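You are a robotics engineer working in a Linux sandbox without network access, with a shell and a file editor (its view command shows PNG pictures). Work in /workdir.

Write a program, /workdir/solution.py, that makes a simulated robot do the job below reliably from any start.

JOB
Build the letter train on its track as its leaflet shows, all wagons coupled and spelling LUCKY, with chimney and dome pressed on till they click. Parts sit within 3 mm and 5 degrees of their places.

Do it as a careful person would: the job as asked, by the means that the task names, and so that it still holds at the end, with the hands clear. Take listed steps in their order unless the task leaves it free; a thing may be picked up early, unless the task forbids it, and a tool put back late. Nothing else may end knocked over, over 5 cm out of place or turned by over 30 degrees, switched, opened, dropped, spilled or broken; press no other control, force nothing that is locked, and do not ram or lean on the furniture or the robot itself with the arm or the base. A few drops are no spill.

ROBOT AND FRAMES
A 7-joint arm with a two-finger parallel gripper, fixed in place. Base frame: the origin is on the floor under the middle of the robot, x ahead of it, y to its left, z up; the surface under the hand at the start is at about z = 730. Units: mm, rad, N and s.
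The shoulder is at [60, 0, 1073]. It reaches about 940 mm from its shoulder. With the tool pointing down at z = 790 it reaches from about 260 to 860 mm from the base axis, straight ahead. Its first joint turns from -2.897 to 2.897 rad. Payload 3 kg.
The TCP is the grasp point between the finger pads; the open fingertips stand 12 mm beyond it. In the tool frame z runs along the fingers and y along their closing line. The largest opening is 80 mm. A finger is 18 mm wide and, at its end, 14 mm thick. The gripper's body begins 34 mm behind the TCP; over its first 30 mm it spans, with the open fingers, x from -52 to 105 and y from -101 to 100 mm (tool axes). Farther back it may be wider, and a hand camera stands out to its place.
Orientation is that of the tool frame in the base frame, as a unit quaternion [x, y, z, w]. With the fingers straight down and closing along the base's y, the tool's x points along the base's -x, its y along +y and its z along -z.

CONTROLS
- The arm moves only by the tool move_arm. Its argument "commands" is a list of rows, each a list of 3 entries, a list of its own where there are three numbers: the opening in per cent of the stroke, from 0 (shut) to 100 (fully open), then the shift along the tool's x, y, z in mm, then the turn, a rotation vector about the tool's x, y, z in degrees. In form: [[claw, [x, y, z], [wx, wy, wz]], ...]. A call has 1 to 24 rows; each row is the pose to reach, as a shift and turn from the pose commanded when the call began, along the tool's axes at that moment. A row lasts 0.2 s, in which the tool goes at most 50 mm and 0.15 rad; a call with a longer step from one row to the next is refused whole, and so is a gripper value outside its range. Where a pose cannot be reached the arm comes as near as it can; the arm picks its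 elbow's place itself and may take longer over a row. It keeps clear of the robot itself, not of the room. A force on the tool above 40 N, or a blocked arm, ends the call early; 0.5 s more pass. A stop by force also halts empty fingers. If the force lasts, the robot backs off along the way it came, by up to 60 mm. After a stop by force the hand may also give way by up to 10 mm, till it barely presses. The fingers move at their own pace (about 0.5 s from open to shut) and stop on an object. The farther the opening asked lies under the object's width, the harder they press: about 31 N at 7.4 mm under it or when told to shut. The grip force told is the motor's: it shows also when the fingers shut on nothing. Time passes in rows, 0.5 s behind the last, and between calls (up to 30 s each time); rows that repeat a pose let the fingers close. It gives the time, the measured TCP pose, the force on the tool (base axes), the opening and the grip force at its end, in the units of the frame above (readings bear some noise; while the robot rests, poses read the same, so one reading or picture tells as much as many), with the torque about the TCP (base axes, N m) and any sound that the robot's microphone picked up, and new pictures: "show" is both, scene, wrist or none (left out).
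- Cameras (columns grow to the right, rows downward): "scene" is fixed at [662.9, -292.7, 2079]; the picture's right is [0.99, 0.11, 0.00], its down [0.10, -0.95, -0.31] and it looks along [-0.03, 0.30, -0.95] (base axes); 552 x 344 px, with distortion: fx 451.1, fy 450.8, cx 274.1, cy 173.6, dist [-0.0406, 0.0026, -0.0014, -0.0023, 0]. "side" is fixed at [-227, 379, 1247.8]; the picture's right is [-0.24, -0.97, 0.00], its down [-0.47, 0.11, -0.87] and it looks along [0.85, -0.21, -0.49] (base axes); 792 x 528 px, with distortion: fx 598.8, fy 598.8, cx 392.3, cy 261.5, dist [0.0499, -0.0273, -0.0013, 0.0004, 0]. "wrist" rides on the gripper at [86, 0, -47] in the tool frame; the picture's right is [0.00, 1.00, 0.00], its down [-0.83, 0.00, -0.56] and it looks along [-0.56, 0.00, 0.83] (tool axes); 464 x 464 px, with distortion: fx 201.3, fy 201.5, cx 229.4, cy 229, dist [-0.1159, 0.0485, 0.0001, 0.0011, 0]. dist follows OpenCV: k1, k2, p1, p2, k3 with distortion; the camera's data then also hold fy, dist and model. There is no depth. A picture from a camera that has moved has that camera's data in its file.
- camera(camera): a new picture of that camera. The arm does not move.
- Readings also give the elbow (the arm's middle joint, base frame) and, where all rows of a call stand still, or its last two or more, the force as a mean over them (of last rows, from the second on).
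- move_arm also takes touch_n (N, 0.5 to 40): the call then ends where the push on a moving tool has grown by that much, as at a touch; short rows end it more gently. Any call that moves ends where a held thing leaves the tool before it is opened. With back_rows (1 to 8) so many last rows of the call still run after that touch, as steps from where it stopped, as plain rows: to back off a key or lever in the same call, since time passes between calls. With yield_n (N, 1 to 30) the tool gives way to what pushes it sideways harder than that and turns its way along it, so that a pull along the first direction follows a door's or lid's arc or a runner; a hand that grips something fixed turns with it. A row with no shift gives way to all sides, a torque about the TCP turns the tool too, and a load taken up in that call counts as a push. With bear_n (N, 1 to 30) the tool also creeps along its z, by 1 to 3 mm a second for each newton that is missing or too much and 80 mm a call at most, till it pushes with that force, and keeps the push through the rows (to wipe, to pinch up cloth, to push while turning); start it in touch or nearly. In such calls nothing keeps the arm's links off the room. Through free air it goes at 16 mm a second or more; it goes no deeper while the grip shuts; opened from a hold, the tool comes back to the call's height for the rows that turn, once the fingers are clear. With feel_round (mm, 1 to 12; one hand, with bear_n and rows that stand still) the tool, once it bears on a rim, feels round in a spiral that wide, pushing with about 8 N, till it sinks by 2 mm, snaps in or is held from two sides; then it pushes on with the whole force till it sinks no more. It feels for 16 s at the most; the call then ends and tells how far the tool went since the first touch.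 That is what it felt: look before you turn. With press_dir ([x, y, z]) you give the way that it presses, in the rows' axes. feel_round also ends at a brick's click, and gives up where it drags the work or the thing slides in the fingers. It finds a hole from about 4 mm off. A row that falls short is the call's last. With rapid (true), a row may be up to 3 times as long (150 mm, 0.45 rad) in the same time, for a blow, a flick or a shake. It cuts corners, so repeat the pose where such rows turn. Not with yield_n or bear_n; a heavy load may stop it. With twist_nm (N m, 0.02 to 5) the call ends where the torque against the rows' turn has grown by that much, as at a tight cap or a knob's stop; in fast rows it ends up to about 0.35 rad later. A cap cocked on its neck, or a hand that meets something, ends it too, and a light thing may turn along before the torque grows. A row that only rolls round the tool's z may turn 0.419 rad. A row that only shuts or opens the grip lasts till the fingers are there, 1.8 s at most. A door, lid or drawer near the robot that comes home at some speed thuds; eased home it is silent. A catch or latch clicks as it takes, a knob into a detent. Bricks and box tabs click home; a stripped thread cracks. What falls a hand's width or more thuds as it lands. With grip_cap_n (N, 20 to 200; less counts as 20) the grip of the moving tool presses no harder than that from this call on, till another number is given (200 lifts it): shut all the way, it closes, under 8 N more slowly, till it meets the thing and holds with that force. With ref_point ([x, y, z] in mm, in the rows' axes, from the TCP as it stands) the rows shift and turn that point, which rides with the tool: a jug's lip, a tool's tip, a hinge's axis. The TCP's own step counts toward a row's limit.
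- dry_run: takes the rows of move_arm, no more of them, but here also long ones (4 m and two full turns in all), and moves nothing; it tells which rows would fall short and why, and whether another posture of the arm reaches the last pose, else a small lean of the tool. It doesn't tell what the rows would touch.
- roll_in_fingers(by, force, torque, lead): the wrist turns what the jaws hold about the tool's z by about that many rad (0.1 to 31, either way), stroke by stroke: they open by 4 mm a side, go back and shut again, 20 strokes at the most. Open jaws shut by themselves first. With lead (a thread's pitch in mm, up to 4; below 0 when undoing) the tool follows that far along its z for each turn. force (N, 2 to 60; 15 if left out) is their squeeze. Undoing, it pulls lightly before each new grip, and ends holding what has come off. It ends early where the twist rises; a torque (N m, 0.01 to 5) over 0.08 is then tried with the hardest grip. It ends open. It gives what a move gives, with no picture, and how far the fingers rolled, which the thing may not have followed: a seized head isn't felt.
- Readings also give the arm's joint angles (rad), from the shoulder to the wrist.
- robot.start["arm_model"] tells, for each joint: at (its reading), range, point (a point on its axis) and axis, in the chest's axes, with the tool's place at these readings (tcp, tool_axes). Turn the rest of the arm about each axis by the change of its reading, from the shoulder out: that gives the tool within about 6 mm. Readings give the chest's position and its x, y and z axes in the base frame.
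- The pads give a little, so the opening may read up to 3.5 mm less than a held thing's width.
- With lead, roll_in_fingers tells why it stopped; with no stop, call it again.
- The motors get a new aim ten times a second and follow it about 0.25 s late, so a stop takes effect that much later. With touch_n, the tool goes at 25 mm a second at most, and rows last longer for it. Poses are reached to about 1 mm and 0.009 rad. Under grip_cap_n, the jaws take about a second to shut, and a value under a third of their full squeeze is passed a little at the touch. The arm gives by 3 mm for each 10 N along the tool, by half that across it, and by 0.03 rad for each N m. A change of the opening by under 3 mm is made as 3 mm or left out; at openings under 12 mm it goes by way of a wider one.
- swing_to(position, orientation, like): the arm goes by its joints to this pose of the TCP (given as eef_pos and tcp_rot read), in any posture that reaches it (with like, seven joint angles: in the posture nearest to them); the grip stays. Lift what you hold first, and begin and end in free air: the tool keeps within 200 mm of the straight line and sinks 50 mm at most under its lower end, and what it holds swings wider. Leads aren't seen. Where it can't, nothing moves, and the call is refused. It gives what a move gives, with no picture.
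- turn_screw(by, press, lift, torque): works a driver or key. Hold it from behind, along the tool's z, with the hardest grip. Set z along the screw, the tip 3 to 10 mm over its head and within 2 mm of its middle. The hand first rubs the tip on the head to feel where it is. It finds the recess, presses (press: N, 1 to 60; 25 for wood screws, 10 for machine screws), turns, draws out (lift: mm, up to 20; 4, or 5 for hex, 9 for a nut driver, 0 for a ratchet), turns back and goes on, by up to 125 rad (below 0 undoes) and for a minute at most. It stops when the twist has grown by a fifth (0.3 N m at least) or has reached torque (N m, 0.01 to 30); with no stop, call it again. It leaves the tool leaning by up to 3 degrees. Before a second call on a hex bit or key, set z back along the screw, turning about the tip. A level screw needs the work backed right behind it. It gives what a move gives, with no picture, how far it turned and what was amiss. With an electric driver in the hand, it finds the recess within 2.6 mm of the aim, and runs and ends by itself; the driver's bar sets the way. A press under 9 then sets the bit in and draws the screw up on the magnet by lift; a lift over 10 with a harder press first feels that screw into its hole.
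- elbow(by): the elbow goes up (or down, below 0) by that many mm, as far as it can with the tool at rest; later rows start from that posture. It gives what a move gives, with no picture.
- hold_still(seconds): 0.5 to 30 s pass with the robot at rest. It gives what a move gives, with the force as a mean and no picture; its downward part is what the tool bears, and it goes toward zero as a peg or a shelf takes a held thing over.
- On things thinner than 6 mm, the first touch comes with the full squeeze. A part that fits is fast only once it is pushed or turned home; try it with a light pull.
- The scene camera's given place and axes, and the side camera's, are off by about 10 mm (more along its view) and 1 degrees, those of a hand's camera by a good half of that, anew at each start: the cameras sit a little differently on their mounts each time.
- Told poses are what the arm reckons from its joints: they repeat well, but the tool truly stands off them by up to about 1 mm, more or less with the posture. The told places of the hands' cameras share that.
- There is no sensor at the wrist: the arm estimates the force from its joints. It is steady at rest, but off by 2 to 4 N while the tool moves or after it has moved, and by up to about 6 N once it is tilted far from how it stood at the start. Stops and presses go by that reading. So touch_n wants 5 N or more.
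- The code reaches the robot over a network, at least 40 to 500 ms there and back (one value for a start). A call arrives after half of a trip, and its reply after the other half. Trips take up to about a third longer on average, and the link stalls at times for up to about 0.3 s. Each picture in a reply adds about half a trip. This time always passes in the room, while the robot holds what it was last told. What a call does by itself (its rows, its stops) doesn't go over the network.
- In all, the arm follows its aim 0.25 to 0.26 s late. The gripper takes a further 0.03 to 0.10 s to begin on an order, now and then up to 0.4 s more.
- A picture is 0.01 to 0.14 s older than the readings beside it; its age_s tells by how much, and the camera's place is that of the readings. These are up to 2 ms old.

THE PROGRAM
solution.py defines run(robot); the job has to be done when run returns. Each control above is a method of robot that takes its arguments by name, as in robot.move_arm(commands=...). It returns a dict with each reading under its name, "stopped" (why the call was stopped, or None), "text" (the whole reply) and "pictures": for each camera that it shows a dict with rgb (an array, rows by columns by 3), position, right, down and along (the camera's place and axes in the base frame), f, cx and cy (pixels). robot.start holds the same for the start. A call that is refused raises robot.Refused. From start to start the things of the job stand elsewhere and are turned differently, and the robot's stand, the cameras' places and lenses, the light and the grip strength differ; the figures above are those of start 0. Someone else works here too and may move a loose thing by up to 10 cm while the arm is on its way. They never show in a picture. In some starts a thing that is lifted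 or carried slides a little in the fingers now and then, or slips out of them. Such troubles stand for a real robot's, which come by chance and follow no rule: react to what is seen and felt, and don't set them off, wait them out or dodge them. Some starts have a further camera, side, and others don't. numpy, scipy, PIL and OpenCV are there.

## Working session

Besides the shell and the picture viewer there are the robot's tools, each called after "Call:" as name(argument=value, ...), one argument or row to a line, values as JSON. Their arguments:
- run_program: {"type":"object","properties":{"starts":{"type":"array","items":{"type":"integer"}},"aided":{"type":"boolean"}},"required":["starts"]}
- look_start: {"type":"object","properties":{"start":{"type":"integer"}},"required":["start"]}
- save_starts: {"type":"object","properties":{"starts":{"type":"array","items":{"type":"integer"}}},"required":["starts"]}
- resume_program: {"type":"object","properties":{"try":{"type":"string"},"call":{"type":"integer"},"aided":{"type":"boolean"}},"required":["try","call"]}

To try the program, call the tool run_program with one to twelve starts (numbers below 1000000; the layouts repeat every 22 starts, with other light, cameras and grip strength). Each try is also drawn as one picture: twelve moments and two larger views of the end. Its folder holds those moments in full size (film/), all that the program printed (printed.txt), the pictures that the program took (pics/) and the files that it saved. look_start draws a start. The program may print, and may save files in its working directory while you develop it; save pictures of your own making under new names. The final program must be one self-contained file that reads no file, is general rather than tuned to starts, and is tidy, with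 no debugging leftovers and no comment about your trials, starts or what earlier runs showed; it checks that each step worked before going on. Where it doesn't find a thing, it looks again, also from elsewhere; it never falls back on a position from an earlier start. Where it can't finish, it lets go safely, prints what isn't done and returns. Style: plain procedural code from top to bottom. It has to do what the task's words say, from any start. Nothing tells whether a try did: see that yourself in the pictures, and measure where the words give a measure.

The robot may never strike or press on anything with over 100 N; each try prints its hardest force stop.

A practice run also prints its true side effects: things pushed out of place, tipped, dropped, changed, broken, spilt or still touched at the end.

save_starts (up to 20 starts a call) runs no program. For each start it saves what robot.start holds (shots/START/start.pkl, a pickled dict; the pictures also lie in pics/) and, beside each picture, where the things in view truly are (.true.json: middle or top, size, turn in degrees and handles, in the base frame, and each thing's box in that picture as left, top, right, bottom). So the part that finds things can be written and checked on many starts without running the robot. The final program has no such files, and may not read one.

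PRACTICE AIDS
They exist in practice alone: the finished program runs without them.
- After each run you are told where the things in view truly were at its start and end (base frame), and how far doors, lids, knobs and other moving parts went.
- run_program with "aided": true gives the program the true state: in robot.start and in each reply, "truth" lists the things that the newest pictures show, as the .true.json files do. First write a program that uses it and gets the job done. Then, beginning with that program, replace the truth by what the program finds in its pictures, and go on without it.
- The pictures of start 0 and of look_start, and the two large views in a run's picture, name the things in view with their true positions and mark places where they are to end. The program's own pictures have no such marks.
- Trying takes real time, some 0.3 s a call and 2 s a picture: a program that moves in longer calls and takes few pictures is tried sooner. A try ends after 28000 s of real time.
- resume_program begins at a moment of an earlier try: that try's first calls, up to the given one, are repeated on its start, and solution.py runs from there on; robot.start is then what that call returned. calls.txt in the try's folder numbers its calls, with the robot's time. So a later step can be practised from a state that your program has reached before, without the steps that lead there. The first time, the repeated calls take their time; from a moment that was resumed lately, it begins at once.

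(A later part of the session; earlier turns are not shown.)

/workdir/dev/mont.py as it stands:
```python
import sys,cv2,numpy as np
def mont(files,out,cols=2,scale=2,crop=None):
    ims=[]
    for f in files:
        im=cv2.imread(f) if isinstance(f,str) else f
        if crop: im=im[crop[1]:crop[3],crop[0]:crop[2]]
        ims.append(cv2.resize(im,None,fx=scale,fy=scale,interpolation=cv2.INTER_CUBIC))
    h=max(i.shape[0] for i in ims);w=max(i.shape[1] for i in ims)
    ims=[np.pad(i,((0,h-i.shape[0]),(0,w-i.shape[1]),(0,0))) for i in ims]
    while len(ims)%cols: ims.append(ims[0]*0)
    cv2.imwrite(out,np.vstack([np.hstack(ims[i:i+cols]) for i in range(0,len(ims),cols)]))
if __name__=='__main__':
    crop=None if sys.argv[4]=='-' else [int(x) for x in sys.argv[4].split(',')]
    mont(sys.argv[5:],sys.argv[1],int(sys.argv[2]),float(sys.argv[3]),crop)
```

Call:
run_program(
  starts=[13,20,18,5,10,21],
  aided=true,
)

```text
start 13: the program ran to its end; ended at 42 s after 26 calls; force stops 0; side effects: none; picture: runs/006_start13/film.png
truly, at the start (base frame, mm): display track middle [744.0, 358.0, 753.0], turned -43.0 degrees; engine chassis middle [383.0, 369.0, 761.0], turned 43.0 degrees; engine boiler middle [425.0, 485.0, 765.0], turned -42.0 degrees; engine cab middle [501.0, 417.0, 768.0], turned -42.0 degrees; cab roof middle [568.0, 358.0, 749.0], turned -42.0 degrees; train wagon middle [584.0, 159.0, 761.0], turned -9.0 degrees; red letter middle [799.0, 113.0, 768.0], turned -45.0 degrees; train wagon middle [681.0, 102.0, 761.0], turned 45.0 degrees; orange letter middle [898.0, 14.0, 768.0], turned -45.0 degrees; train wagon middle [734.0, 49.0, 761.0], turned 45.0 degrees; yellow letter middle [949.0, 93.0, 761.0],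 turned -77.0 degrees; train wagon middle [798.0, -93.0, 752.0], turned 136.0 degrees; green letter middle [700.0, 212.0, 768.0], turned -45.0 degrees; train wagon middle [932.0, -73.0, 744.0], turned 26.0 degrees; purple letter middle [762.0, 254.0, 749.0], turned -43.0 degrees; engine chimney middle [456.0, 543.0, 744.0], turned 89.0 degrees
truly, at the end (base frame, mm): display track middle [734.0, 368.0, 753.0], turned -43.0 degrees; engine chassis middle [383.0, 369.0, 761.0], turned 43.0 degrees; engine boiler middle [425.0, 485.0, 765.0], turned -42.0 degrees; engine cab middle [501.0, 417.0, 768.0], turned -42.0 degrees; cab roof middle [568.0, 358.0, 749.0], turned -42.0 degrees; train wagon middle [584.0, 159.0, 761.0], turned -9.0 degrees; red letter middle [799.0, 113.0, 768.0], turned -45.0 degrees; train wagon middle [681.0, 102.0, 761.0], turned 45.0 degrees; orange letter middle [898.0, 14.0, 768.0], turned -45.0 degrees; train wagon middle [734.0, 49.0, 761.0], turned 45.0 degrees; yellow letter middle [949.0, 93.0, 761.0], turned -77.0 degrees; train wagon middle [798.0, -93.0, 752.0], turned 136.0 degrees; green letter middle [700.0, 212.0, 768.0], turned -45.0 degrees; train wagon middle [932.0, -73.0, 744.0], turned 26.0 degrees; purple letter middle [761.0, 256.0, 749.0], turned -43.0 degrees; engine chimney middle [456.0, 543.0, 744.0], turned 89.0 degrees
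[-0.05  0.11  0.23] [ 0.86  0.97 -0.08  1.37  0.09  0.81 -0.06] [3.8, -0.3, 0.4] 35.5
t: 35.5
eef_pos: [564.9, 524.6, 770.5]
tcp_rot: [-0.397, 0.918, 0.0, -0.001]
contact_force: [3.8, -0.3, 0.4]
mean force: [1.95, -0.89, 0.06]
ft_torque: [-0.25, 0.06, 0.07]
width: 14.4
finger_force: 29.4
joint angles: [0.864, 0.969, -0.077, 1.372, 0.087, 0.806, -0.058]
elbow: [264.2, 228.9, 1184.1]
joints allow a turn about the tool's z of: [2.443, -4.014]
chest position: [0.1, -0.1, 1073.1]
chest axes: [[1.0, 0.0, 0.0], [0.0, 1.0, 0.0001], [0.0, -0.0001, 1.0]]
go [561. 528. 770.] err [-0.02 -2.22 -0.3 ] [0.01 0.26 0.23] [ 0.87  0.97 -0.08  1.37  0.09  0.81 -0.05] [3.9, -3.7, 0.5] 36.5
t: 36.5
eef_pos: [562.8, 527.0, 770.3]
tcp_rot: [-0.397, 0.918, -0.001, -0.002]
contact_force: [3.9, -3.7, 0.5]
ft_torque: [-0.05, 0.1, 0.12]
width: 14.4
finger_force: 28.9
joint angles: [0.867, 0.97, -0.075, 1.368, 0.087, 0.81, -0.052]
elbow: [264.0, 229.9, 1183.9]
joints allow a turn about the tool's z of: [2.443, -4.014]
chest position: [0.1, -0.1, 1073.1]
chest axes: [[1.0, 0.0, 0.0], [0.0, 1.0, 0.0001], [0.0, -0.0001, 1.0]]
go [558. 531. 770.] err [-0.38 -1.92  0.  ] [0.01 0.26 0.33] [ 0.89  0.97 -0.1   1.37  0.12  0.81 -0.06] [3.9, -1.6, -0.1] 37.4
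t: 37.4
eef_pos: [559.9, 530.2, 770.0]
tcp_rot: [-0.396, 0.918, -0.001, -0.002]
contact_force: [3.9, -1.6, -0.1]
ft_torque: [0.08, -0.45, -0.12]
width: 14.4
finger_force: 29.3
joint angles: [0.894, 0.972, -0.103, 1.367, 0.117, 0.812, -0.061]
elbow: [259.2, 234.0, 1183.0]
joints allow a turn about the tool's z of: [2.443, -4.014]
chest position: [0.2, -0.0, 1073.1]
chest axes: [[1.0, 0.0, -0.0001], [0.0, 1.0, 0.0], [0.0001, 0.0, 1.0]]
go [555. 534. 770.] err [-0.23 -2.23 -0.1 ] [0.01 0.26 0.33] [ 0.9   0.97 -0.1   1.37  0.12  0.81 -0.06] [4.2, -3.6, 1.1] 38.4
t: 38.4
eef_pos: [557.1, 532.6, 770.1]
tcp_rot: [-0.396, 0.918, -0.001, -0.002]
contact_force: [4.2, -3.6, 1.1]
ft_torque: [0.24, -0.12, 0.04]
width: 14.4
finger_force: 28.9
joint angles: [0.899, 0.972, -0.101, 1.367, 0.117, 0.812, -0.056]
elbow: [257.9, 234.9, 1183.0]
joints allow a turn about the tool's z of: [2.443, -4.014]
chest position: [0.2, -0.1, 1073.1]
chest axes: [[1.0, 0.0, -0.0001], [0.0, 1.0, 0.0001], [0.0001, -0.0001, 1.0]]
go [555. 534. 770.] err [-0.02 -2.01  0.  ] [0.01 0.26 0.23] [ 0.9   0.97 -0.1   1.37  0.12  0.81 -0.06] [0.8, -0.1, 0.4] 40.0
go [555. 534. 850.] err [-0.31  0.03 -0.1 ] [0.01 0.26 0.23] [ 0.9   0.82 -0.1   1.41  0.1   0.92 -0.04] [0.9, 0.0, 0.2] 41.5

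start 20: the program ran to its end; ended at 101 s after 41 calls; force stops 0; side effects: none; picture: runs/006_start20/film.png
truly, at the start (base frame, mm): display track middle [624.0, 337.0, 753.0], turned -46.0 degrees; engine chassis middle [126.0, 405.0, 752.0], turned 140.0 degrees; engine boiler middle [268.0, 482.0, 765.0], turned -42.0 degrees; engine cab middle [344.0, 414.0, 768.0], turned -42.0 degrees; cab roof middle [457.0, 247.0, 740.0], turned 54.0 degrees; train wagon middle [436.0, 116.0, 752.0], turned 155.0 degrees; red letter middle [658.0, 113.0, 768.0], turned -45.0 degrees; train wagon middle [540.0, 102.0, 761.0], turned 45.0 degrees; orange letter middle [711.0, -116.0, 761.0], turned 44.0 degrees; train wagon middle [596.0, 21.0, 761.0], turned -105.0 degrees; yellow letter middle [707.0, 64.0, 768.0], turned -45.0 degrees; train wagon middle [830.0, 58.0, 744.0], turned -92.0 degrees; green letter middle [559.0, 212.0, 768.0], turned -45.0 degrees; train wagon middle [680.0, -53.0, 761.0], turned -161.0 degrees; purple letter middle [650.0, 223.0, 750.0], turned 135.0 degrees; engine chimney middle [293.0, 379.0, 756.0], turned 25.0 degrees
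truly, at the end (base frame, mm): display track middle [624.0, 337.0, 753.0], turned -46.0 degrees; engine chassis middle [126.0, 405.0, 752.0], turned 140.0 degrees; engine boiler middle [268.0, 482.0, 765.0], turned -42.0 degrees; engine cab middle [344.0, 414.0, 768.0], turned -42.0 degrees; cab roof middle [457.0, 247.0, 740.0], turned 54.0 degrees; train wagon middle [436.0, 116.0, 752.0], turned 155.0 degrees; red letter middle [658.0, 113.0, 768.0], turned -45.0 degrees; train wagon middle [540.0, 102.0, 761.0], turned 45.0 degrees; orange letter middle [711.0, -116.0, 761.0], turned 44.0 degrees; train wagon middle [596.0, 21.0, 761.0], turned -105.0 degrees; yellow letter middle [707.0, 64.0, 768.0], turned -45.0 degrees; train wagon middle [830.0, 58.0, 744.0], turned -92.0 degrees; green letter middle [559.0, 212.0, 768.0], turned -45.0 degrees; train wagon middle [680.0, -53.0, 761.0], turned -161.0 degrees; purple letter middle [650.0, 223.0, 750.0], turned 135.0 degrees; engine chimney middle [293.0, 379.0, 756.0], turned 25.0 degrees
1.87 -0.44  0.7  -0.5 ] [1.5, -1.0, -0.2] 53.7
go [653. 215. 822.] err [-0.51 -0.62 -0.56] [0.26 0.1  0.07] [-0.48  0.86  0.83  1.86 -0.39  0.72 -1.47] [1.7, 0.2, 1.0] 56.2
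go [630. 232. 824.] err [-0.18 -0.29 -0.79] [0.06 0.04 0.06] [-0.19  0.64  0.6   2.01 -1.02  0.61 -1.57] [1.2, 0.0, -1.6] 58.9
go [653. 224. 822.] err [ 0.04 -0.06 -0.11] [0.14 0.2  0.02] [-0.3   0.95  0.83  1.59 -0.69  1.21 -2.75] [0.9, -0.6, -1.7] 61.6
go [653. 224. 880.] err [-0.03 -0.73 -0.1 ] [0.12 0.31 0.02] [-0.34  0.87  0.9   1.6  -0.65  1.3  -2.76] [1.9, -0.3, -1.8] 62.6
go [522. 370. 822.] err [-0.1  -0.84 -0.18] [-0.18 -0.05  0.17] [-0.12  0.91  0.92  1.78 -0.75  1.17 -2.68] [1.0, 0.0, -1.7] 64.7
go [499. 370. 822.] err [-0.24  0.01 -0.06] [ 0.4   0.06 -0.16] [-0.    0.6   0.7   2.15 -1.13  0.59 -1.48] [0.3, -0.3, 0.1] 67.4
go [525. 361. 822.] err [-0.43  0.08 -0.38] [ 0.07 -0.1   0.06] [-0.3   0.82  0.9   2.03 -0.45  0.67 -1.43] [1.7, -1.2, -0.4] 70.0
go [520. 372. 822.] err [-0.21  0.12 -0.3 ] [ 0.16 -0.01 -0.02] [ 0.14  0.6   0.53  2.03 -0.5   0.64 -0.45] [1.4, -1.4, -0.9] 72.5
go [513. 364. 822.] err [-0.38  0.57 -0.5 ] [-0.15  0.11 -0.01] [ 0.59  0.47  0.01  2.27 -0.62  0.06  0.72] [0.8, -0.7, 1.1] 75.2
go [560. 364. 822.] err [ 0.63  0.36 -0.1 ] [ 0.06  0.19 -0.03] [0.24 0.82 0.38 1.54 0.05 1.24 0.65] [1.0, -0.1, -1.2] 78.1
go [518. 371. 822.] err [ 0.82  0.33 -0.74] [-0.12 -0.03 -0.13] [ 0.82  0.54 -0.09  2.01 -0.33  0.69  2.07] [1.0, 1.2, -1.1] 81.2
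go [518. 371. 880.] err [ 0.73 -0.04 -0.09] [-0.07  0.06 -0.24] [ 0.87  0.42 -0.14  2.02 -0.28  0.78  2.01] [0.6, -0.1, -2.4] 82.2
go [456. 250. 822.] err [-0.06  0.   -0.5 ] [ 0.05 -0.15  0.16] [ 1.05  0.31 -0.43  2.45 -0.28  0.49  2.08] [-0.1, 0.4, -1.3] 84.1
go [496. 238. 822.] err [ 0.11  0.2  -0.4 ] [-0.24 -0.1  -0.22] [0.36 0.48 0.04 2.08 0.33 1.04 0.4 ] [0.8, -1.1, -0.9] 87.1
go [449. 244. 822.] err [ 0.09  0.59 -0.25] [ 0.12 -0.03 -0.02] [ 0.91  0.29 -0.34  2.71 -0.12 -0.18  0.34] [0.7, 0.6, -0.1] 90.0
go [458. 251. 822.] err [-0.9   0.13  0.  ] [ 0.09  0.07 -0.04] [ 0.12  0.3   0.4   2.48 -0.3   0.4  -0.56] [1.3, -0.1, -0.6] 92.7
go [462. 240. 822.] err [-0.38 -0.95  0.14] [ 0.4  -0.12 -0.11] [-0.53  0.49  0.91  2.48 -0.09  0.42 -1.71] [1.7, -1.2, -0.1] 95.2
go [436. 252. 822.] err [ 0.63 -0.73 -0.55] [ 0.11  0.03 -0.01] [ 0.09  0.27  0.41  2.55 -1.1   0.31 -1.38] [0.5, -0.2, -1.1] 97.9
go [460. 249. 822.] err [-0.23 -0.67  0.17] [0.19 0.11 0.  ] [-0.29  0.51  0.82  2.28 -0.5   0.84 -2.79] [1.0, -0.4, -0.4] 100.6

start 18: the program ran to its end; ended at 22 s after 9 calls; force stops 0; side effects: none; picture: runs/006_start18/film.png
truly, at the start (base frame, mm): display track middle [651.0, 443.0, 753.0], turned -46.0 degrees; engine chassis middle [301.0, 429.0, 761.0], turned 66.0 degrees; engine boiler middle [302.0, 670.0, 746.0], turned -158.0 degrees; engine cab middle [431.0, 481.0, 768.0], turned -45.0 degrees; cab roof middle [580.0, 373.0, 740.0], turned 32.0 degrees; train wagon middle [555.0, 252.0, 761.0], turned -90.0 degrees; red letter middle [803.0, 210.0, 753.0], turned -37.0 degrees; train wagon middle [595.0, 161.0, 761.0], turned -141.0 degrees; orange letter middle [940.0, 101.0, 761.0], turned -50.0 degrees; train wagon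 middle [664.0, 119.0, 761.0], turned 45.0 degrees; yellow letter middle [879.0, 140.0, 761.0], turned -88.0 degrees; train wagon middle [717.0, 66.0, 761.0], turned 45.0 degrees; green letter middle [629.0, 283.0, 768.0], turned -45.0 degrees; train wagon middle [811.0, -17.0, 753.0], turned -84.0 degrees; purple letter middle [679.0, 233.0, 768.0], turned -45.0 degrees; engine chimney middle [314.0, 549.0, 756.0], turned 130.0 degrees
truly, at the end (base frame, mm): display track middle [651.0, 443.0, 753.0], turned -46.0 degrees; engine chassis middle [301.0, 429.0, 761.0], turned 66.0 degrees; engine boiler middle [302.0, 670.0, 746.0], turned -158.0 degrees; engine cab middle [431.0, 481.0, 768.0], turned -45.0 degrees; cab roof middle [580.0, 373.0, 740.0], turned 32.0 degrees; train wagon middle [555.0, 252.0, 761.0], turned -90.0 degrees; red letter middle [803.0, 210.0, 753.0], turned -37.0 degrees; train wagon middle [595.0, 161.0, 761.0], turned -141.0 degrees; orange letter middle [940.0, 101.0, 761.0], turned -50.0 degrees; train wagon middle [664.0, 119.0, 761.0], turned 45.0 degrees; yellow letter middle [879.0, 140.0, 761.0], turned -88.0 degrees; train wagon middle [717.0, 66.0, 761.0], turned 45.0 degrees; green letter middle [629.0, 283.0, 768.0], turned -45.0 degrees; train wagon middle [811.0, -17.0, 753.0], turned -84.0 degrees; purple letter middle [679.0, 233.0, 768.0], turned -45.0 degrees; engine chimney middle [314.0, 549.0, 756.0], turned 130.0 degrees
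go [433. 310. 950.] err [-0.28  0.03  0.5 ] [ 0.07  0.15 -0.07] [ 0.71 -0.   -0.01  2.42 -0.    0.73  0.  ] [-0.8, -0.8, 0.2] 1.8
go [433. 310. 880.] err [-0.01  0.64  0.2 ] [0.07 0.15 0.07] [ 0.7   0.15 -0.    2.45 -0.    0.55  0.  ] [2.3, -1.7, 0.5] 2.7
go [299. 672. 822.] err [-0.04 -0.22  0.53] [-0.01 -0.11 -0.16] [ 1.43  0.87 -0.19  1.43 -0.13  0.93  1.9 ] [-1.9, -1.5, 0.0] 5.7
STOP t: 8.6
eef_pos: [334.5, 683.4, 821.9]
tcp_rot: [-0.157, 0.964, -0.054, -0.21]
contact_force: [-0.8, -3.8, -0.5]
ft_torque: [0.23, -0.11, 0.07]
width: 79.9
finger_force: 0.0
joint angles: [1.059, 1.396, 0.208, 0.417, 0.077, 1.669, 0.799]
elbow: [205.0, 291.8, 1048.0]
out of reach, approached as far as the arm can: row 10 (row 10: the arm is stretched; short by 6.0 mm and 0.14 rad)
joints allow a turn about the tool's z of: [1.222, -4.538]
chest position: [0.1, 0.0, 1072.9]
chest axes: [[1.0, 0.0, -0.0001], [0.0, 1.0, 0.0], [0.0001, 0.0, 1.0]]
go [338. 687. 822.] err [0. 0. 0.] [-0.  0. -0.] [1.06 1.4  0.21 0.42 0.08 1.67 0.8 ] [-0.8, -3.8, -0.5] 8.6
go [298. 663. 822.] err [ 0.27  0.57 -0.2 ] [-0.25  0.18 -0.13] [ 1.08  0.72  0.13  1.82 -0.44  0.29  0.52] [0.6, -1.0, 0.3] 11.5
go [300. 674. 822.] err [-0.48  0.75 -0.7 ] [-0.16 -0.04 -0.02] [ 0.86  0.9   0.47  1.47 -0.47  0.9  -0.53] [-0.4, -2.6, 0.6] 14.1
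go [310. 667. 822.] err [-0.6  -0.1   0.11] [-0.14 -0.2   0.05] [ 0.55  1.05  0.79  1.46 -0.4   0.91 -1.49] [1.7, -1.5, -1.2] 16.6
go [282. 661. 822.] err [-0.99 -0.73 -0.78] [ 0.1  -0.15 -0.  ] [ 0.75  0.84  0.6   1.68 -0.97  0.75 -1.7 ] [0.2, -0.1, -0.2] 19.2
go [303. 673. 822.] err [-0.2  -0.87 -0.05] [ 0.23  0.02 -0.25] [ 0.79  1.18  0.78  1.06 -0.71  1.42 -2.87] [0.9, -1.2, 0.3] 21.8

start 5: the program ran to its end; ended at 78 s after 34 calls; force stops 0; side effects: none; picture: runs/006_start5/film.png
truly, at the start (base frame, mm): display track middle [262.0, 735.0, 753.0], turned -1.0 degrees; engine chassis middle [-86.0, 471.0, 761.0], turned -135.0 degrees; engine boiler middle [-76.0, 574.0, 765.0], turned 6.0 degrees; engine cab middle [25.0, 585.0, 768.0], turned 6.0 degrees; cab roof middle [114.0, 595.0, 749.0], turned 6.0 degrees; train wagon middle [319.0, 484.0, 761.0], turned -70.0 degrees; red letter middle [485.0, 595.0, 768.0], turned 0.0 degrees; train wagon middle [410.0, 504.0, 761.0], turned 90.0 degrees; orange letter middle [609.0, 682.0, 761.0], turned -153.0 degrees; train wagon middle [485.0, 504.0, 761.0], turned 90.0 degrees; yellow letter middle [555.0, 595.0, 768.0], turned 0.0 degrees; train wagon middle [564.0, 462.0, 761.0], turned -125.0 degrees; green letter middle [345.0, 595.0, 768.0], turned 0.0 degrees; train wagon middle [667.0, 518.0, 761.0], turned -129.0 degrees; purple letter middle [415.0, 595.0, 768.0], turned 0.0 degrees; engine chimney middle [136.0, 437.0, 744.0], turned -40.0 degrees
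truly, at the end (base frame, mm): display track middle [262.0, 735.0, 753.0], turned -1.0 degrees; engine chassis middle [-86.0, 471.0, 761.0], turned -135.0 degrees; engine boiler middle [-76.0, 574.0, 765.0], turned 6.0 degrees; engine cab middle [25.0, 585.0, 768.0], turned 6.0 degrees; cab roof middle [114.0, 595.0, 749.0], turned 6.0 degrees; train wagon middle [319.0, 484.0, 761.0], turned -70.0 degrees; red letter middle [485.0, 595.0, 768.0], turned 0.0 degrees; train wagon middle [410.0, 504.0, 761.0], turned 90.0 degrees; orange letter middle [609.0, 682.0, 761.0], turned -153.0 degrees; train wagon middle [485.0, 504.0, 761.0], turned 90.0 degrees; yellow letter middle [555.0, 595.0, 768.0], turned 0.0 degrees; train wagon middle [564.0, 462.0, 761.0], turned -125.0 degrees; green letter middle [345.0, 595.0, 768.0], turned 0.0 degrees; train wagon middle [667.0, 518.0, 761.0], turned -129.0 degrees; purple letter middle [415.0, 595.0, 768.0], turned 0.0 degrees; engine chimney middle [136.0, 437.0, 744.0], turned -40.0 degrees
 [0.0, -0.1, 1073.1]
chest axes: [[1.0, 0.0, 0.0], [0.0, 1.0, 0.0], [0.0, 0.0, 1.0]]
go [595. 599. 836.] err [-0.  0.  0.] [-0. -0.  0.] [ 0.2   1.4   1.38  1.5  -1.51  1.63 -3.65] [-0.8, -1.6, 0.0] 65.4
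STOP t: 66.2
eef_pos: [414.8, 570.8, 841.9]
tcp_rot: [0.455, 0.881, -0.062, 0.117]
contact_force: [-0.8, -1.6, 0.0]
ft_torque: [0.12, -0.29, -0.01]
width: 79.9
finger_force: 0.0
joint angles: [0.202, 1.398, 1.384, 1.504, -1.511, 1.632, -3.648]
elbow: [351.1, 143.0, 1112.2]
out of reach, approached as far as the arm can: row 1 (row 1: joint 7 at its end (1 is at the shoulder); short by 10.0 mm and 0.122 rad)
joints allow a turn about the tool's z of: [5.76, 0.0]
chest position: [0.0, -0.1, 1073.1]
chest axes: [[1.0, 0.0, 0.0], [0.0, 1.0, 0.0], [0.0, 0.0, 1.0]]
go [548. 589. 831.] err [-0.  0.  0.] [-0. -0.  0.] [ 0.2   1.4   1.38  1.5  -1.51  1.63 -3.65] [-0.8, -1.6, 0.0] 66.2
STOP t: 67.1
eef_pos: [414.8, 570.8, 841.9]
tcp_rot: [0.455, 0.881, -0.062, 0.117]
contact_force: [-0.8, -1.6, 0.0]
ft_torque: [0.12, -0.29, -0.01]
width: 79.9
finger_force: 0.1
joint angles: [0.202, 1.398, 1.384, 1.504, -1.511, 1.632, -3.648]
elbow: [351.1, 143.0, 1112.2]
out of reach, approached as far as the arm can: row 1 (row 1: joint 7 at its end (1 is at the shoulder); short by 7.0 mm and 0.122 rad)
joints allow a turn about the tool's z of: [5.76, 0.0]
chest position: [0.0, -0.1, 1073.1]
chest axes: [[1.0, 0.0, 0.0], [0.0, 1.0, 0.0], [0.0, 0.0, 1.0]]
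go [555. 599. 843.] err [-0.  0.  0.] [-0. -0.  0.] [ 0.2   1.4   1.38  1.5  -1.51  1.63 -3.65] [-0.8, -1.6, 0.0] 67.1
go [562. 590. 831.] err [ 0.13  0.24 -0.38] [ 0.24 -0.04  0.09] [ 0.22  1.48  1.27  0.98 -0.98  1.28 -1.36] [-0.7, -0.1, -0.2] 73.3
go [534. 593. 844.] err [-0.16  0.21 -0.27] [0.21 0.09 0.18] [ 0.22  1.26  1.14  1.35 -1.43  1.18 -1.7 ] [0.2, 0.4, 1.7] 75.9
STOP t: 78.1
eef_pos: [551.7, 594.4, 834.2]
tcp_rot: [0.934, 0.348, -0.067, 0.041]
contact_force: [-0.5, -1.1, 0.1]
ft_torque: [0.05, -0.31, -0.13]
width: 79.9
finger_force: 0.1
joint angles: [0.607, 1.491, 1.166, 0.501, -1.15, 1.609, -2.787]
elbow: [278.0, 243.1, 1066.0]
out of reach, approached as far as the arm can: row 7 (row 7: the arm is stretched; short by 3.0 mm and 0.07 rad)
joints allow a turn about the tool's z of: [4.887, -0.873]
chest position: [0.1, -0.1, 1073.1]
chest axes: [[1.0, 0.0, -0.0001], [0.0, 1.0, 0.0], [0.0001, 0.0, 1.0]]
go [557. 597. 832.] err [0. 0. 0.] [-0.  0. -0.] [ 0.61  1.49  1.17  0.5  -1.15  1.61 -2.79] [-0.5, -1.1, 0.1] 78.1

start 10: the program ran to its end; ended at 34 s after 13 calls; force stops 0; side effects: none; picture: runs/006_start10/film.png
truly, at the start (base frame, mm): display track middle [652.0, 316.0, 753.0], turned -47.0 degrees; engine chassis middle [207.0, 419.0, 761.0], turned 165.0 degrees; engine boiler middle [299.0, 455.0, 765.0], turned -44.0 degrees; engine cab middle [372.0, 384.0, 768.0], turned -44.0 degrees; cab roof middle [436.0, 321.0, 749.0], turned -44.0 degrees; train wagon middle [490.0, 162.0, 751.0], turned -80.0 degrees; red letter middle [693.0, 78.0, 768.0], turned -45.0 degrees; train wagon middle [548.0, 40.0, 761.0], turned -149.0 degrees; orange letter middle [751.0, -178.0, 761.0], turned -79.0 degrees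; train wagon middle [628.0, 13.0, 761.0], turned 45.0 degrees; yellow letter middle [855.0, -95.0, 738.0], turned -106.0 degrees; train wagon middle [727.0, -37.0, 761.0], turned -142.0 degrees; green letter middle [594.0, 177.0, 768.0], turned -45.0 degrees; train wagon middle [871.0, 15.0, 745.0], turned 41.0 degrees; purple letter middle [623.0, 252.0, 749.0], turned -44.0 degrees; engine chimney middle [294.0, 377.0, 756.0], turned 151.0 degrees
truly, at the end (base frame, mm): display track middle [652.0, 316.0, 753.0], turned -47.0 degrees; engine chassis middle [207.0, 419.0, 761.0], turned 165.0 degrees; engine boiler middle [299.0, 455.0, 765.0], turned -44.0 degrees; engine cab middle [372.0, 384.0, 768.0], turned -44.0 degrees; cab roof middle [436.0, 321.0, 749.0], turned -44.0 degrees; train wagon middle [490.0, 162.0, 751.0], turned -80.0 degrees; red letter middle [693.0, 78.0, 768.0], turned -45.0 degrees; train wagon middle [548.0, 40.0, 761.0], turned -149.0 degrees; orange letter middle [751.0, -178.0, 761.0], turned -79.0 degrees; train wagon middle [628.0, 13.0, 761.0], turned 45.0 degrees; yellow letter middle [855.0, -95.0, 738.0], turned -106.0 degrees; train wagon middle [727.0, -37.0, 761.0], turned -142.0 degrees; green letter middle [594.0, 177.0, 768.0], turned -45.0 degrees; train wagon middle [871.0, 15.0, 745.0], turned 41.0 degrees; purple letter middle [623.0, 252.0, 749.0], turned -44.0 degrees; engine chimney middle [294.0, 377.0, 756.0], turned 151.0 degrees
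go [414. 376. 950.] err [ 0.37 -0.48  0.  ] [-0.14  0.32  0.04] [ 0.78  0.08  0.04  2.31 -0.    0.76  0.  ] [1.5, -1.7, 2.9] 2.1
go [414. 376. 880.] err [-0.21 -0.08  0.  ] [-0.09  0.21  0.19] [ 0.77  0.22  0.04  2.34 -0.02  0.58  0.01] [1.2, -1.1, 1.2] 3.3
go [853. -90. 815.] err [-0.55 -0.26  0.15] [ 0.12 -0.02 -0.01] [ 0.1   1.21 -0.4   0.87  0.34  1.08  0.96] [1.0, -0.9, 2.6] 7.8
go [843. -88. 815.] err [-0.28 -0.27 -0.31] [-0.08 -0.21  0.09] [ 0.22  0.99 -0.39  1.44  0.2   0.38  0.44] [2.2, 0.2, 0.1] 10.3
go [868. -97. 815.] err [ 3.35 -0.16 -0.5 ] [ 0.37 -1.52  1.22] [-0.08  1.43 -0.16  0.39  0.16  1.3  -0.  ] [1.7, 0.2, 1.5] 12.9
go [842. -99. 815.] err [ 2.19  1.79 -1.24] [ 1.46 -1.15  0.85] [-0.19  0.93  0.08  1.47  0.34  0.34 -0.75] [3.8, -0.3, 2.5] 15.6
go [852. -99. 815.] err [ 1.29  3.63 -0.31] [ 1.39 -0.49  1.23] [-0.16  1.11  0.04  0.99  0.05  0.97 -1.07] [-0.2, 0.0, 1.2] 18.1
STOP t: 19.5
eef_pos: [846.4, -97.6, 879.8]
tcp_rot: [-0.437, 0.898, 0.011, 0.048]
contact_force: [0.1, 0.7, 3.3]
ft_torque: [-0.08, 0.06, -0.16]
width: 79.9
finger_force: 0.1
joint angles: [-0.161, 0.995, 0.038, 1.035, 0.045, 1.045, -1.066]
elbow: [366.0, -46.0, 1176.0]
joints allow a turn about the tool's z of: [3.316, -2.793]
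chest position: [0.1, 0.0, 1072.9]
chest axes: [[1.0, 0.0, -0.0001], [0.0, 1.0, 0.0], [0.0001, 0.0, 1.0]]
go [852. -99. 880.] err [-0. -0.  0.] [0. 0. 0.] [-0.16  1.    0.04  1.03  0.04  1.04 -1.07] [0.1, 0.7, 3.3] 19.5
go [ 750. -173.  837.] err [-0.14  1.27 -0.69] [-0.07 -0.41  0.1 ] [ 0.13  0.83 -0.44  1.55  0.33  0.8   0.9 ] [0.8, -1.4, 0.7] 24.1
go [ 740. -169.  820.] err [-0.75  0.93 -0.08] [ 0.24 -0.11  0.16] [ 0.18  0.77 -0.42  1.87  0.18  0.19  0.45] [2.4, -2.1, 1.9] 26.7
go [ 764. -181.  821.] err [-1.01 -0.43 -0.29] [ 0.24  0.08 -0.08] [-0.14  0.87 -0.14  1.41  0.13  0.87 -0.07] [0.2, 0.0, 1.2] 29.1
go [ 737. -181.  820.] err [-0.78 -0.8  -0.07] [ 0.08 -0.05 -0.16] [-0.49  0.72  0.25  1.86  0.26  0.19 -0.77] [1.8, -1.6, 1.4] 31.4
go [ 747. -182.  837.] err [ 0.08 -0.59 -0.8 ] [0.24 0.   0.22] [-0.41  0.77  0.16  1.56 -0.05  0.77 -1.05] [2.4, 1.0, -0.7] 34.0

start 21: the program ran to its end; ended at 66 s after 25 calls; force stops 0; side effects: none; picture: runs/006_start21/film.png
truly, at the start (base frame, mm): display track middle [589.0, 460.0, 753.0], turned -49.0 degrees; engine chassis middle [181.0, 480.0, 755.0], turned -95.0 degrees; engine boiler middle [326.0, 527.0, 765.0], turned -47.0 degrees; engine cab middle [396.0, 452.0, 768.0], turned -47.0 degrees; cab roof middle [481.0, 262.0, 740.0], turned 121.0 degrees; train wagon middle [517.0, 200.0, 761.0], turned 52.0 degrees; red letter middle [693.0, 149.0, 768.0], turned -45.0 degrees; train wagon middle [575.0, 137.0, 761.0], turned 45.0 degrees; orange letter middle [825.0, 144.0, 761.0], turned 4.0 degrees; train wagon middle [599.0, 34.0, 753.0], turned -32.0 degrees; yellow letter middle [742.0, 99.0, 768.0], turned -45.0 degrees; train wagon middle [718.0, -88.0, 753.0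], turned -133.0 degrees; green letter middle [655.0, 291.0, 750.0], turned 125.0 degrees; train wagon middle [885.0, 71.0, 744.0], turned 135.0 degrees; purple letter middle [643.0, 198.0, 768.0], turned -45.0 degrees; engine chimney middle [282.0, 422.0, 756.0], turned -169.0 degrees
truly, at the end (base frame, mm): display track middle [589.0, 460.0, 753.0], turned -49.0 degrees; engine chassis middle [181.0, 480.0, 755.0], turned -95.0 degrees; engine boiler middle [326.0, 527.0, 765.0], turned -47.0 degrees; engine cab middle [396.0, 452.0, 768.0], turned -47.0 degrees; cab roof middle [481.0, 262.0, 740.0], turned 121.0 degrees; train wagon middle [517.0, 200.0, 761.0], turned 52.0 degrees; red letter middle [693.0, 149.0, 768.0], turned -45.0 degrees; train wagon middle [575.0, 137.0, 761.0], turned 45.0 degrees; orange letter middle [825.0, 144.0, 761.0], turned 4.0 degrees; train wagon middle [599.0, 34.0, 753.0], turned -32.0 degrees; yellow letter middle [742.0, 99.0, 768.0], turned -45.0 degrees; train wagon middle [718.0, -88.0, 753.0], turned -133.0 degrees; green letter middle [655.0, 291.0, 750.0], turned 125.0 degrees; train wagon middle [885.0, 71.0, 744.0], turned 135.0 degrees; purple letter middle [643.0, 198.0, 768.0], turned -45.0 degrees; engine chimney middle [282.0, 422.0, 756.0], turned -169.0 degrees
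26.0
go [658. 292. 822.] err [-0.44  0.56  0.01] [ 0.1  -0.31 -0.2 ] [ 0.11  0.88  0.46  1.44 -0.38  1.18 -2.94] [0.1, 0.0, -1.4] 29.4
go [635. 298. 824.] err [ 0.23 -0.07 -0.06] [ 0.28 -0.13 -0.09] [ 0.36  0.6   0.12  1.94 -0.57  0.48 -1.86] [0.1, -0.5, 1.9] 32.2
go [659. 283. 822.] err [-0.51 -0.25 -0.24] [ 0.12 -0.05 -0.03] [ 0.02  0.75  0.41  1.73  0.11  0.75 -1.78] [-0.7, -0.2, -1.1] 35.0
go [656. 295. 823.] err [-0.07  0.2  -0.29] [-0.09 -0.07  0.03] [ 0.43  0.68  0.03  1.74 -0.03  0.72 -0.76] [0.2, 0.0, 2.2] 37.6
go [647. 289. 822.] err [-0.49  0.46 -0.04] [ 0.07 -0.34 -0.06] [ 0.7   0.62 -0.22  2.04  0.22  0.15  0.05] [0.4, -0.7, 1.0] 40.4
go [693. 278. 822.] err [-0.15 -0.28 -0.08] [-0.04 -0.14 -0.12] [ 0.41  1.06 -0.15  1.02  0.43  1.51  0.51] [0.9, -0.3, -1.7] 43.3
go [654. 294. 822.] err [ 0.54  0.25 -0.35] [-0.16 -0.13  0.01] [ 1.05  0.83 -0.62  1.69  0.26  0.82  1.68] [1.8, -0.4, 0.8] 46.5
go [654. 294. 880.] err [ 0.22 -0.74  0.56] [-0.1  -0.03 -0.  ] [ 1.08  0.73 -0.66  1.71  0.22  0.9   1.69] [2.7, -0.2, -0.4] 47.7
go [719. 293. 822.] err [ 0.33 -0.41  0.33] [-0.08  0.01 -0.03] [ 0.9   0.99 -0.59  1.38  0.28  0.96  1.69] [-0.1, 0.4, 1.2] 49.1
STOP t: 51.7
eef_pos: [749.6, 279.1, 821.5]
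tcp_rot: [0.263, 0.944, 0.027, -0.196]
contact_force: [0.4, -0.7, -0.2]
ft_torque: [0.04, -0.08, -0.09]
width: 79.9
finger_force: 0.1
joint angles: [0.354, 1.354, -0.143, 0.489, 0.396, 1.616, 0.799]
elbow: [370.1, 101.9, 1061.1]
out of reach, approached as far as the arm can: row 9 (row 9: the arm is stretched; short by 4.0 mm and 0.087 rad)
joints allow a turn about the tool's z of: [1.222, -4.538]
chest position: [-0.1, -0.1, 1072.8]
chest axes: [[1.0, -0.0001, 0.0], [0.0001, 1.0, 0.0], [0.0, 0.0, 1.0]]
go [757. 275. 822.] err [-0.  0.  0.] [ 0. -0. -0.] [ 0.35  1.35 -0.14  0.49  0.4   1.62  0.8 ] [0.4, -0.7, -0.2] 51.7
go [712. 288. 822.] err [-0.59  0.03 -0.42] [ 0.06 -0.07 -0.18] [ 0.59  0.74 -0.18  1.8   0.12  0.27  0.13] [0.4, 0.0, 1.8] 54.8
go [722. 294. 823.] err [ 0.28 -0.93 -0.29] [0.12 0.22 0.07] [ 0.35  0.86  0.08  1.43 -0.09  0.86 -0.73] [1.9, 0.5, 0.3] 57.6
go [723. 282. 822.] err [-0.03 -0.71 -0.95] [ 0.08  0.13 -0.08] [ 0.    0.93  0.44  1.42 -0.    0.89 -1.7 ] [0.8, -0.3, -0.2] 60.1
go [700. 298. 824.] err [-0.   -0.12 -0.53] [-0.29  0.26 -0.04] [ 0.26  0.75  0.22  1.68 -0.61  0.62 -1.88] [-0.2, 0.3, 1.0] 62.9
go [723. 291. 822.] err [ 0.15  0.28 -0.25] [-0.25  0.15  0.25] [ 0.15  1.12  0.48  1.   -0.44  1.38 -2.97] [-0.1, -0.3, -1.3] 65.7
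```

```bash
cd /workdir; python3 - <<'E'
import pickle,cv2,numpy as np,sys
sys.path.insert(0,'dev')
from mont import mont
def W(s): return [r['pictures']['wrist']['rgb'][:,:,::-1] for r in pickle.load(open(f'runs/006_start{s}/log.pkl','rb')) if 'wrist' in r['pictures']]
a=W(20);b=W(18);c=W(5);d=W(10);e=W(21)
sel=[a[1],a[3],a[6],a[9],a[11],a[16],a[17],a[21],a[24],a[28],a[30],b[0],b[2],b[3],b[5],c[2],c[5],c[9],d[2],d[7],e[0],e[2],e[4],e[9],e[10]]
mont([cv2.rotate(i[165:305,165:305],cv2.ROTATE_180) for i in sel],'/tmp/a.png',5,2.6)
L=pickle.load(open('runs/006_start13/log.pkl','rb'))
mont([r['pictures']['side']['rgb'][:,:,::-1] for r in L[:3]]+[cv2.resize(L[7]['pictures']['wrist']['rgb'][:,:,::-1],(528,528))],'/tmp/b.png',2,1)
E
```

```text
(no output)
```

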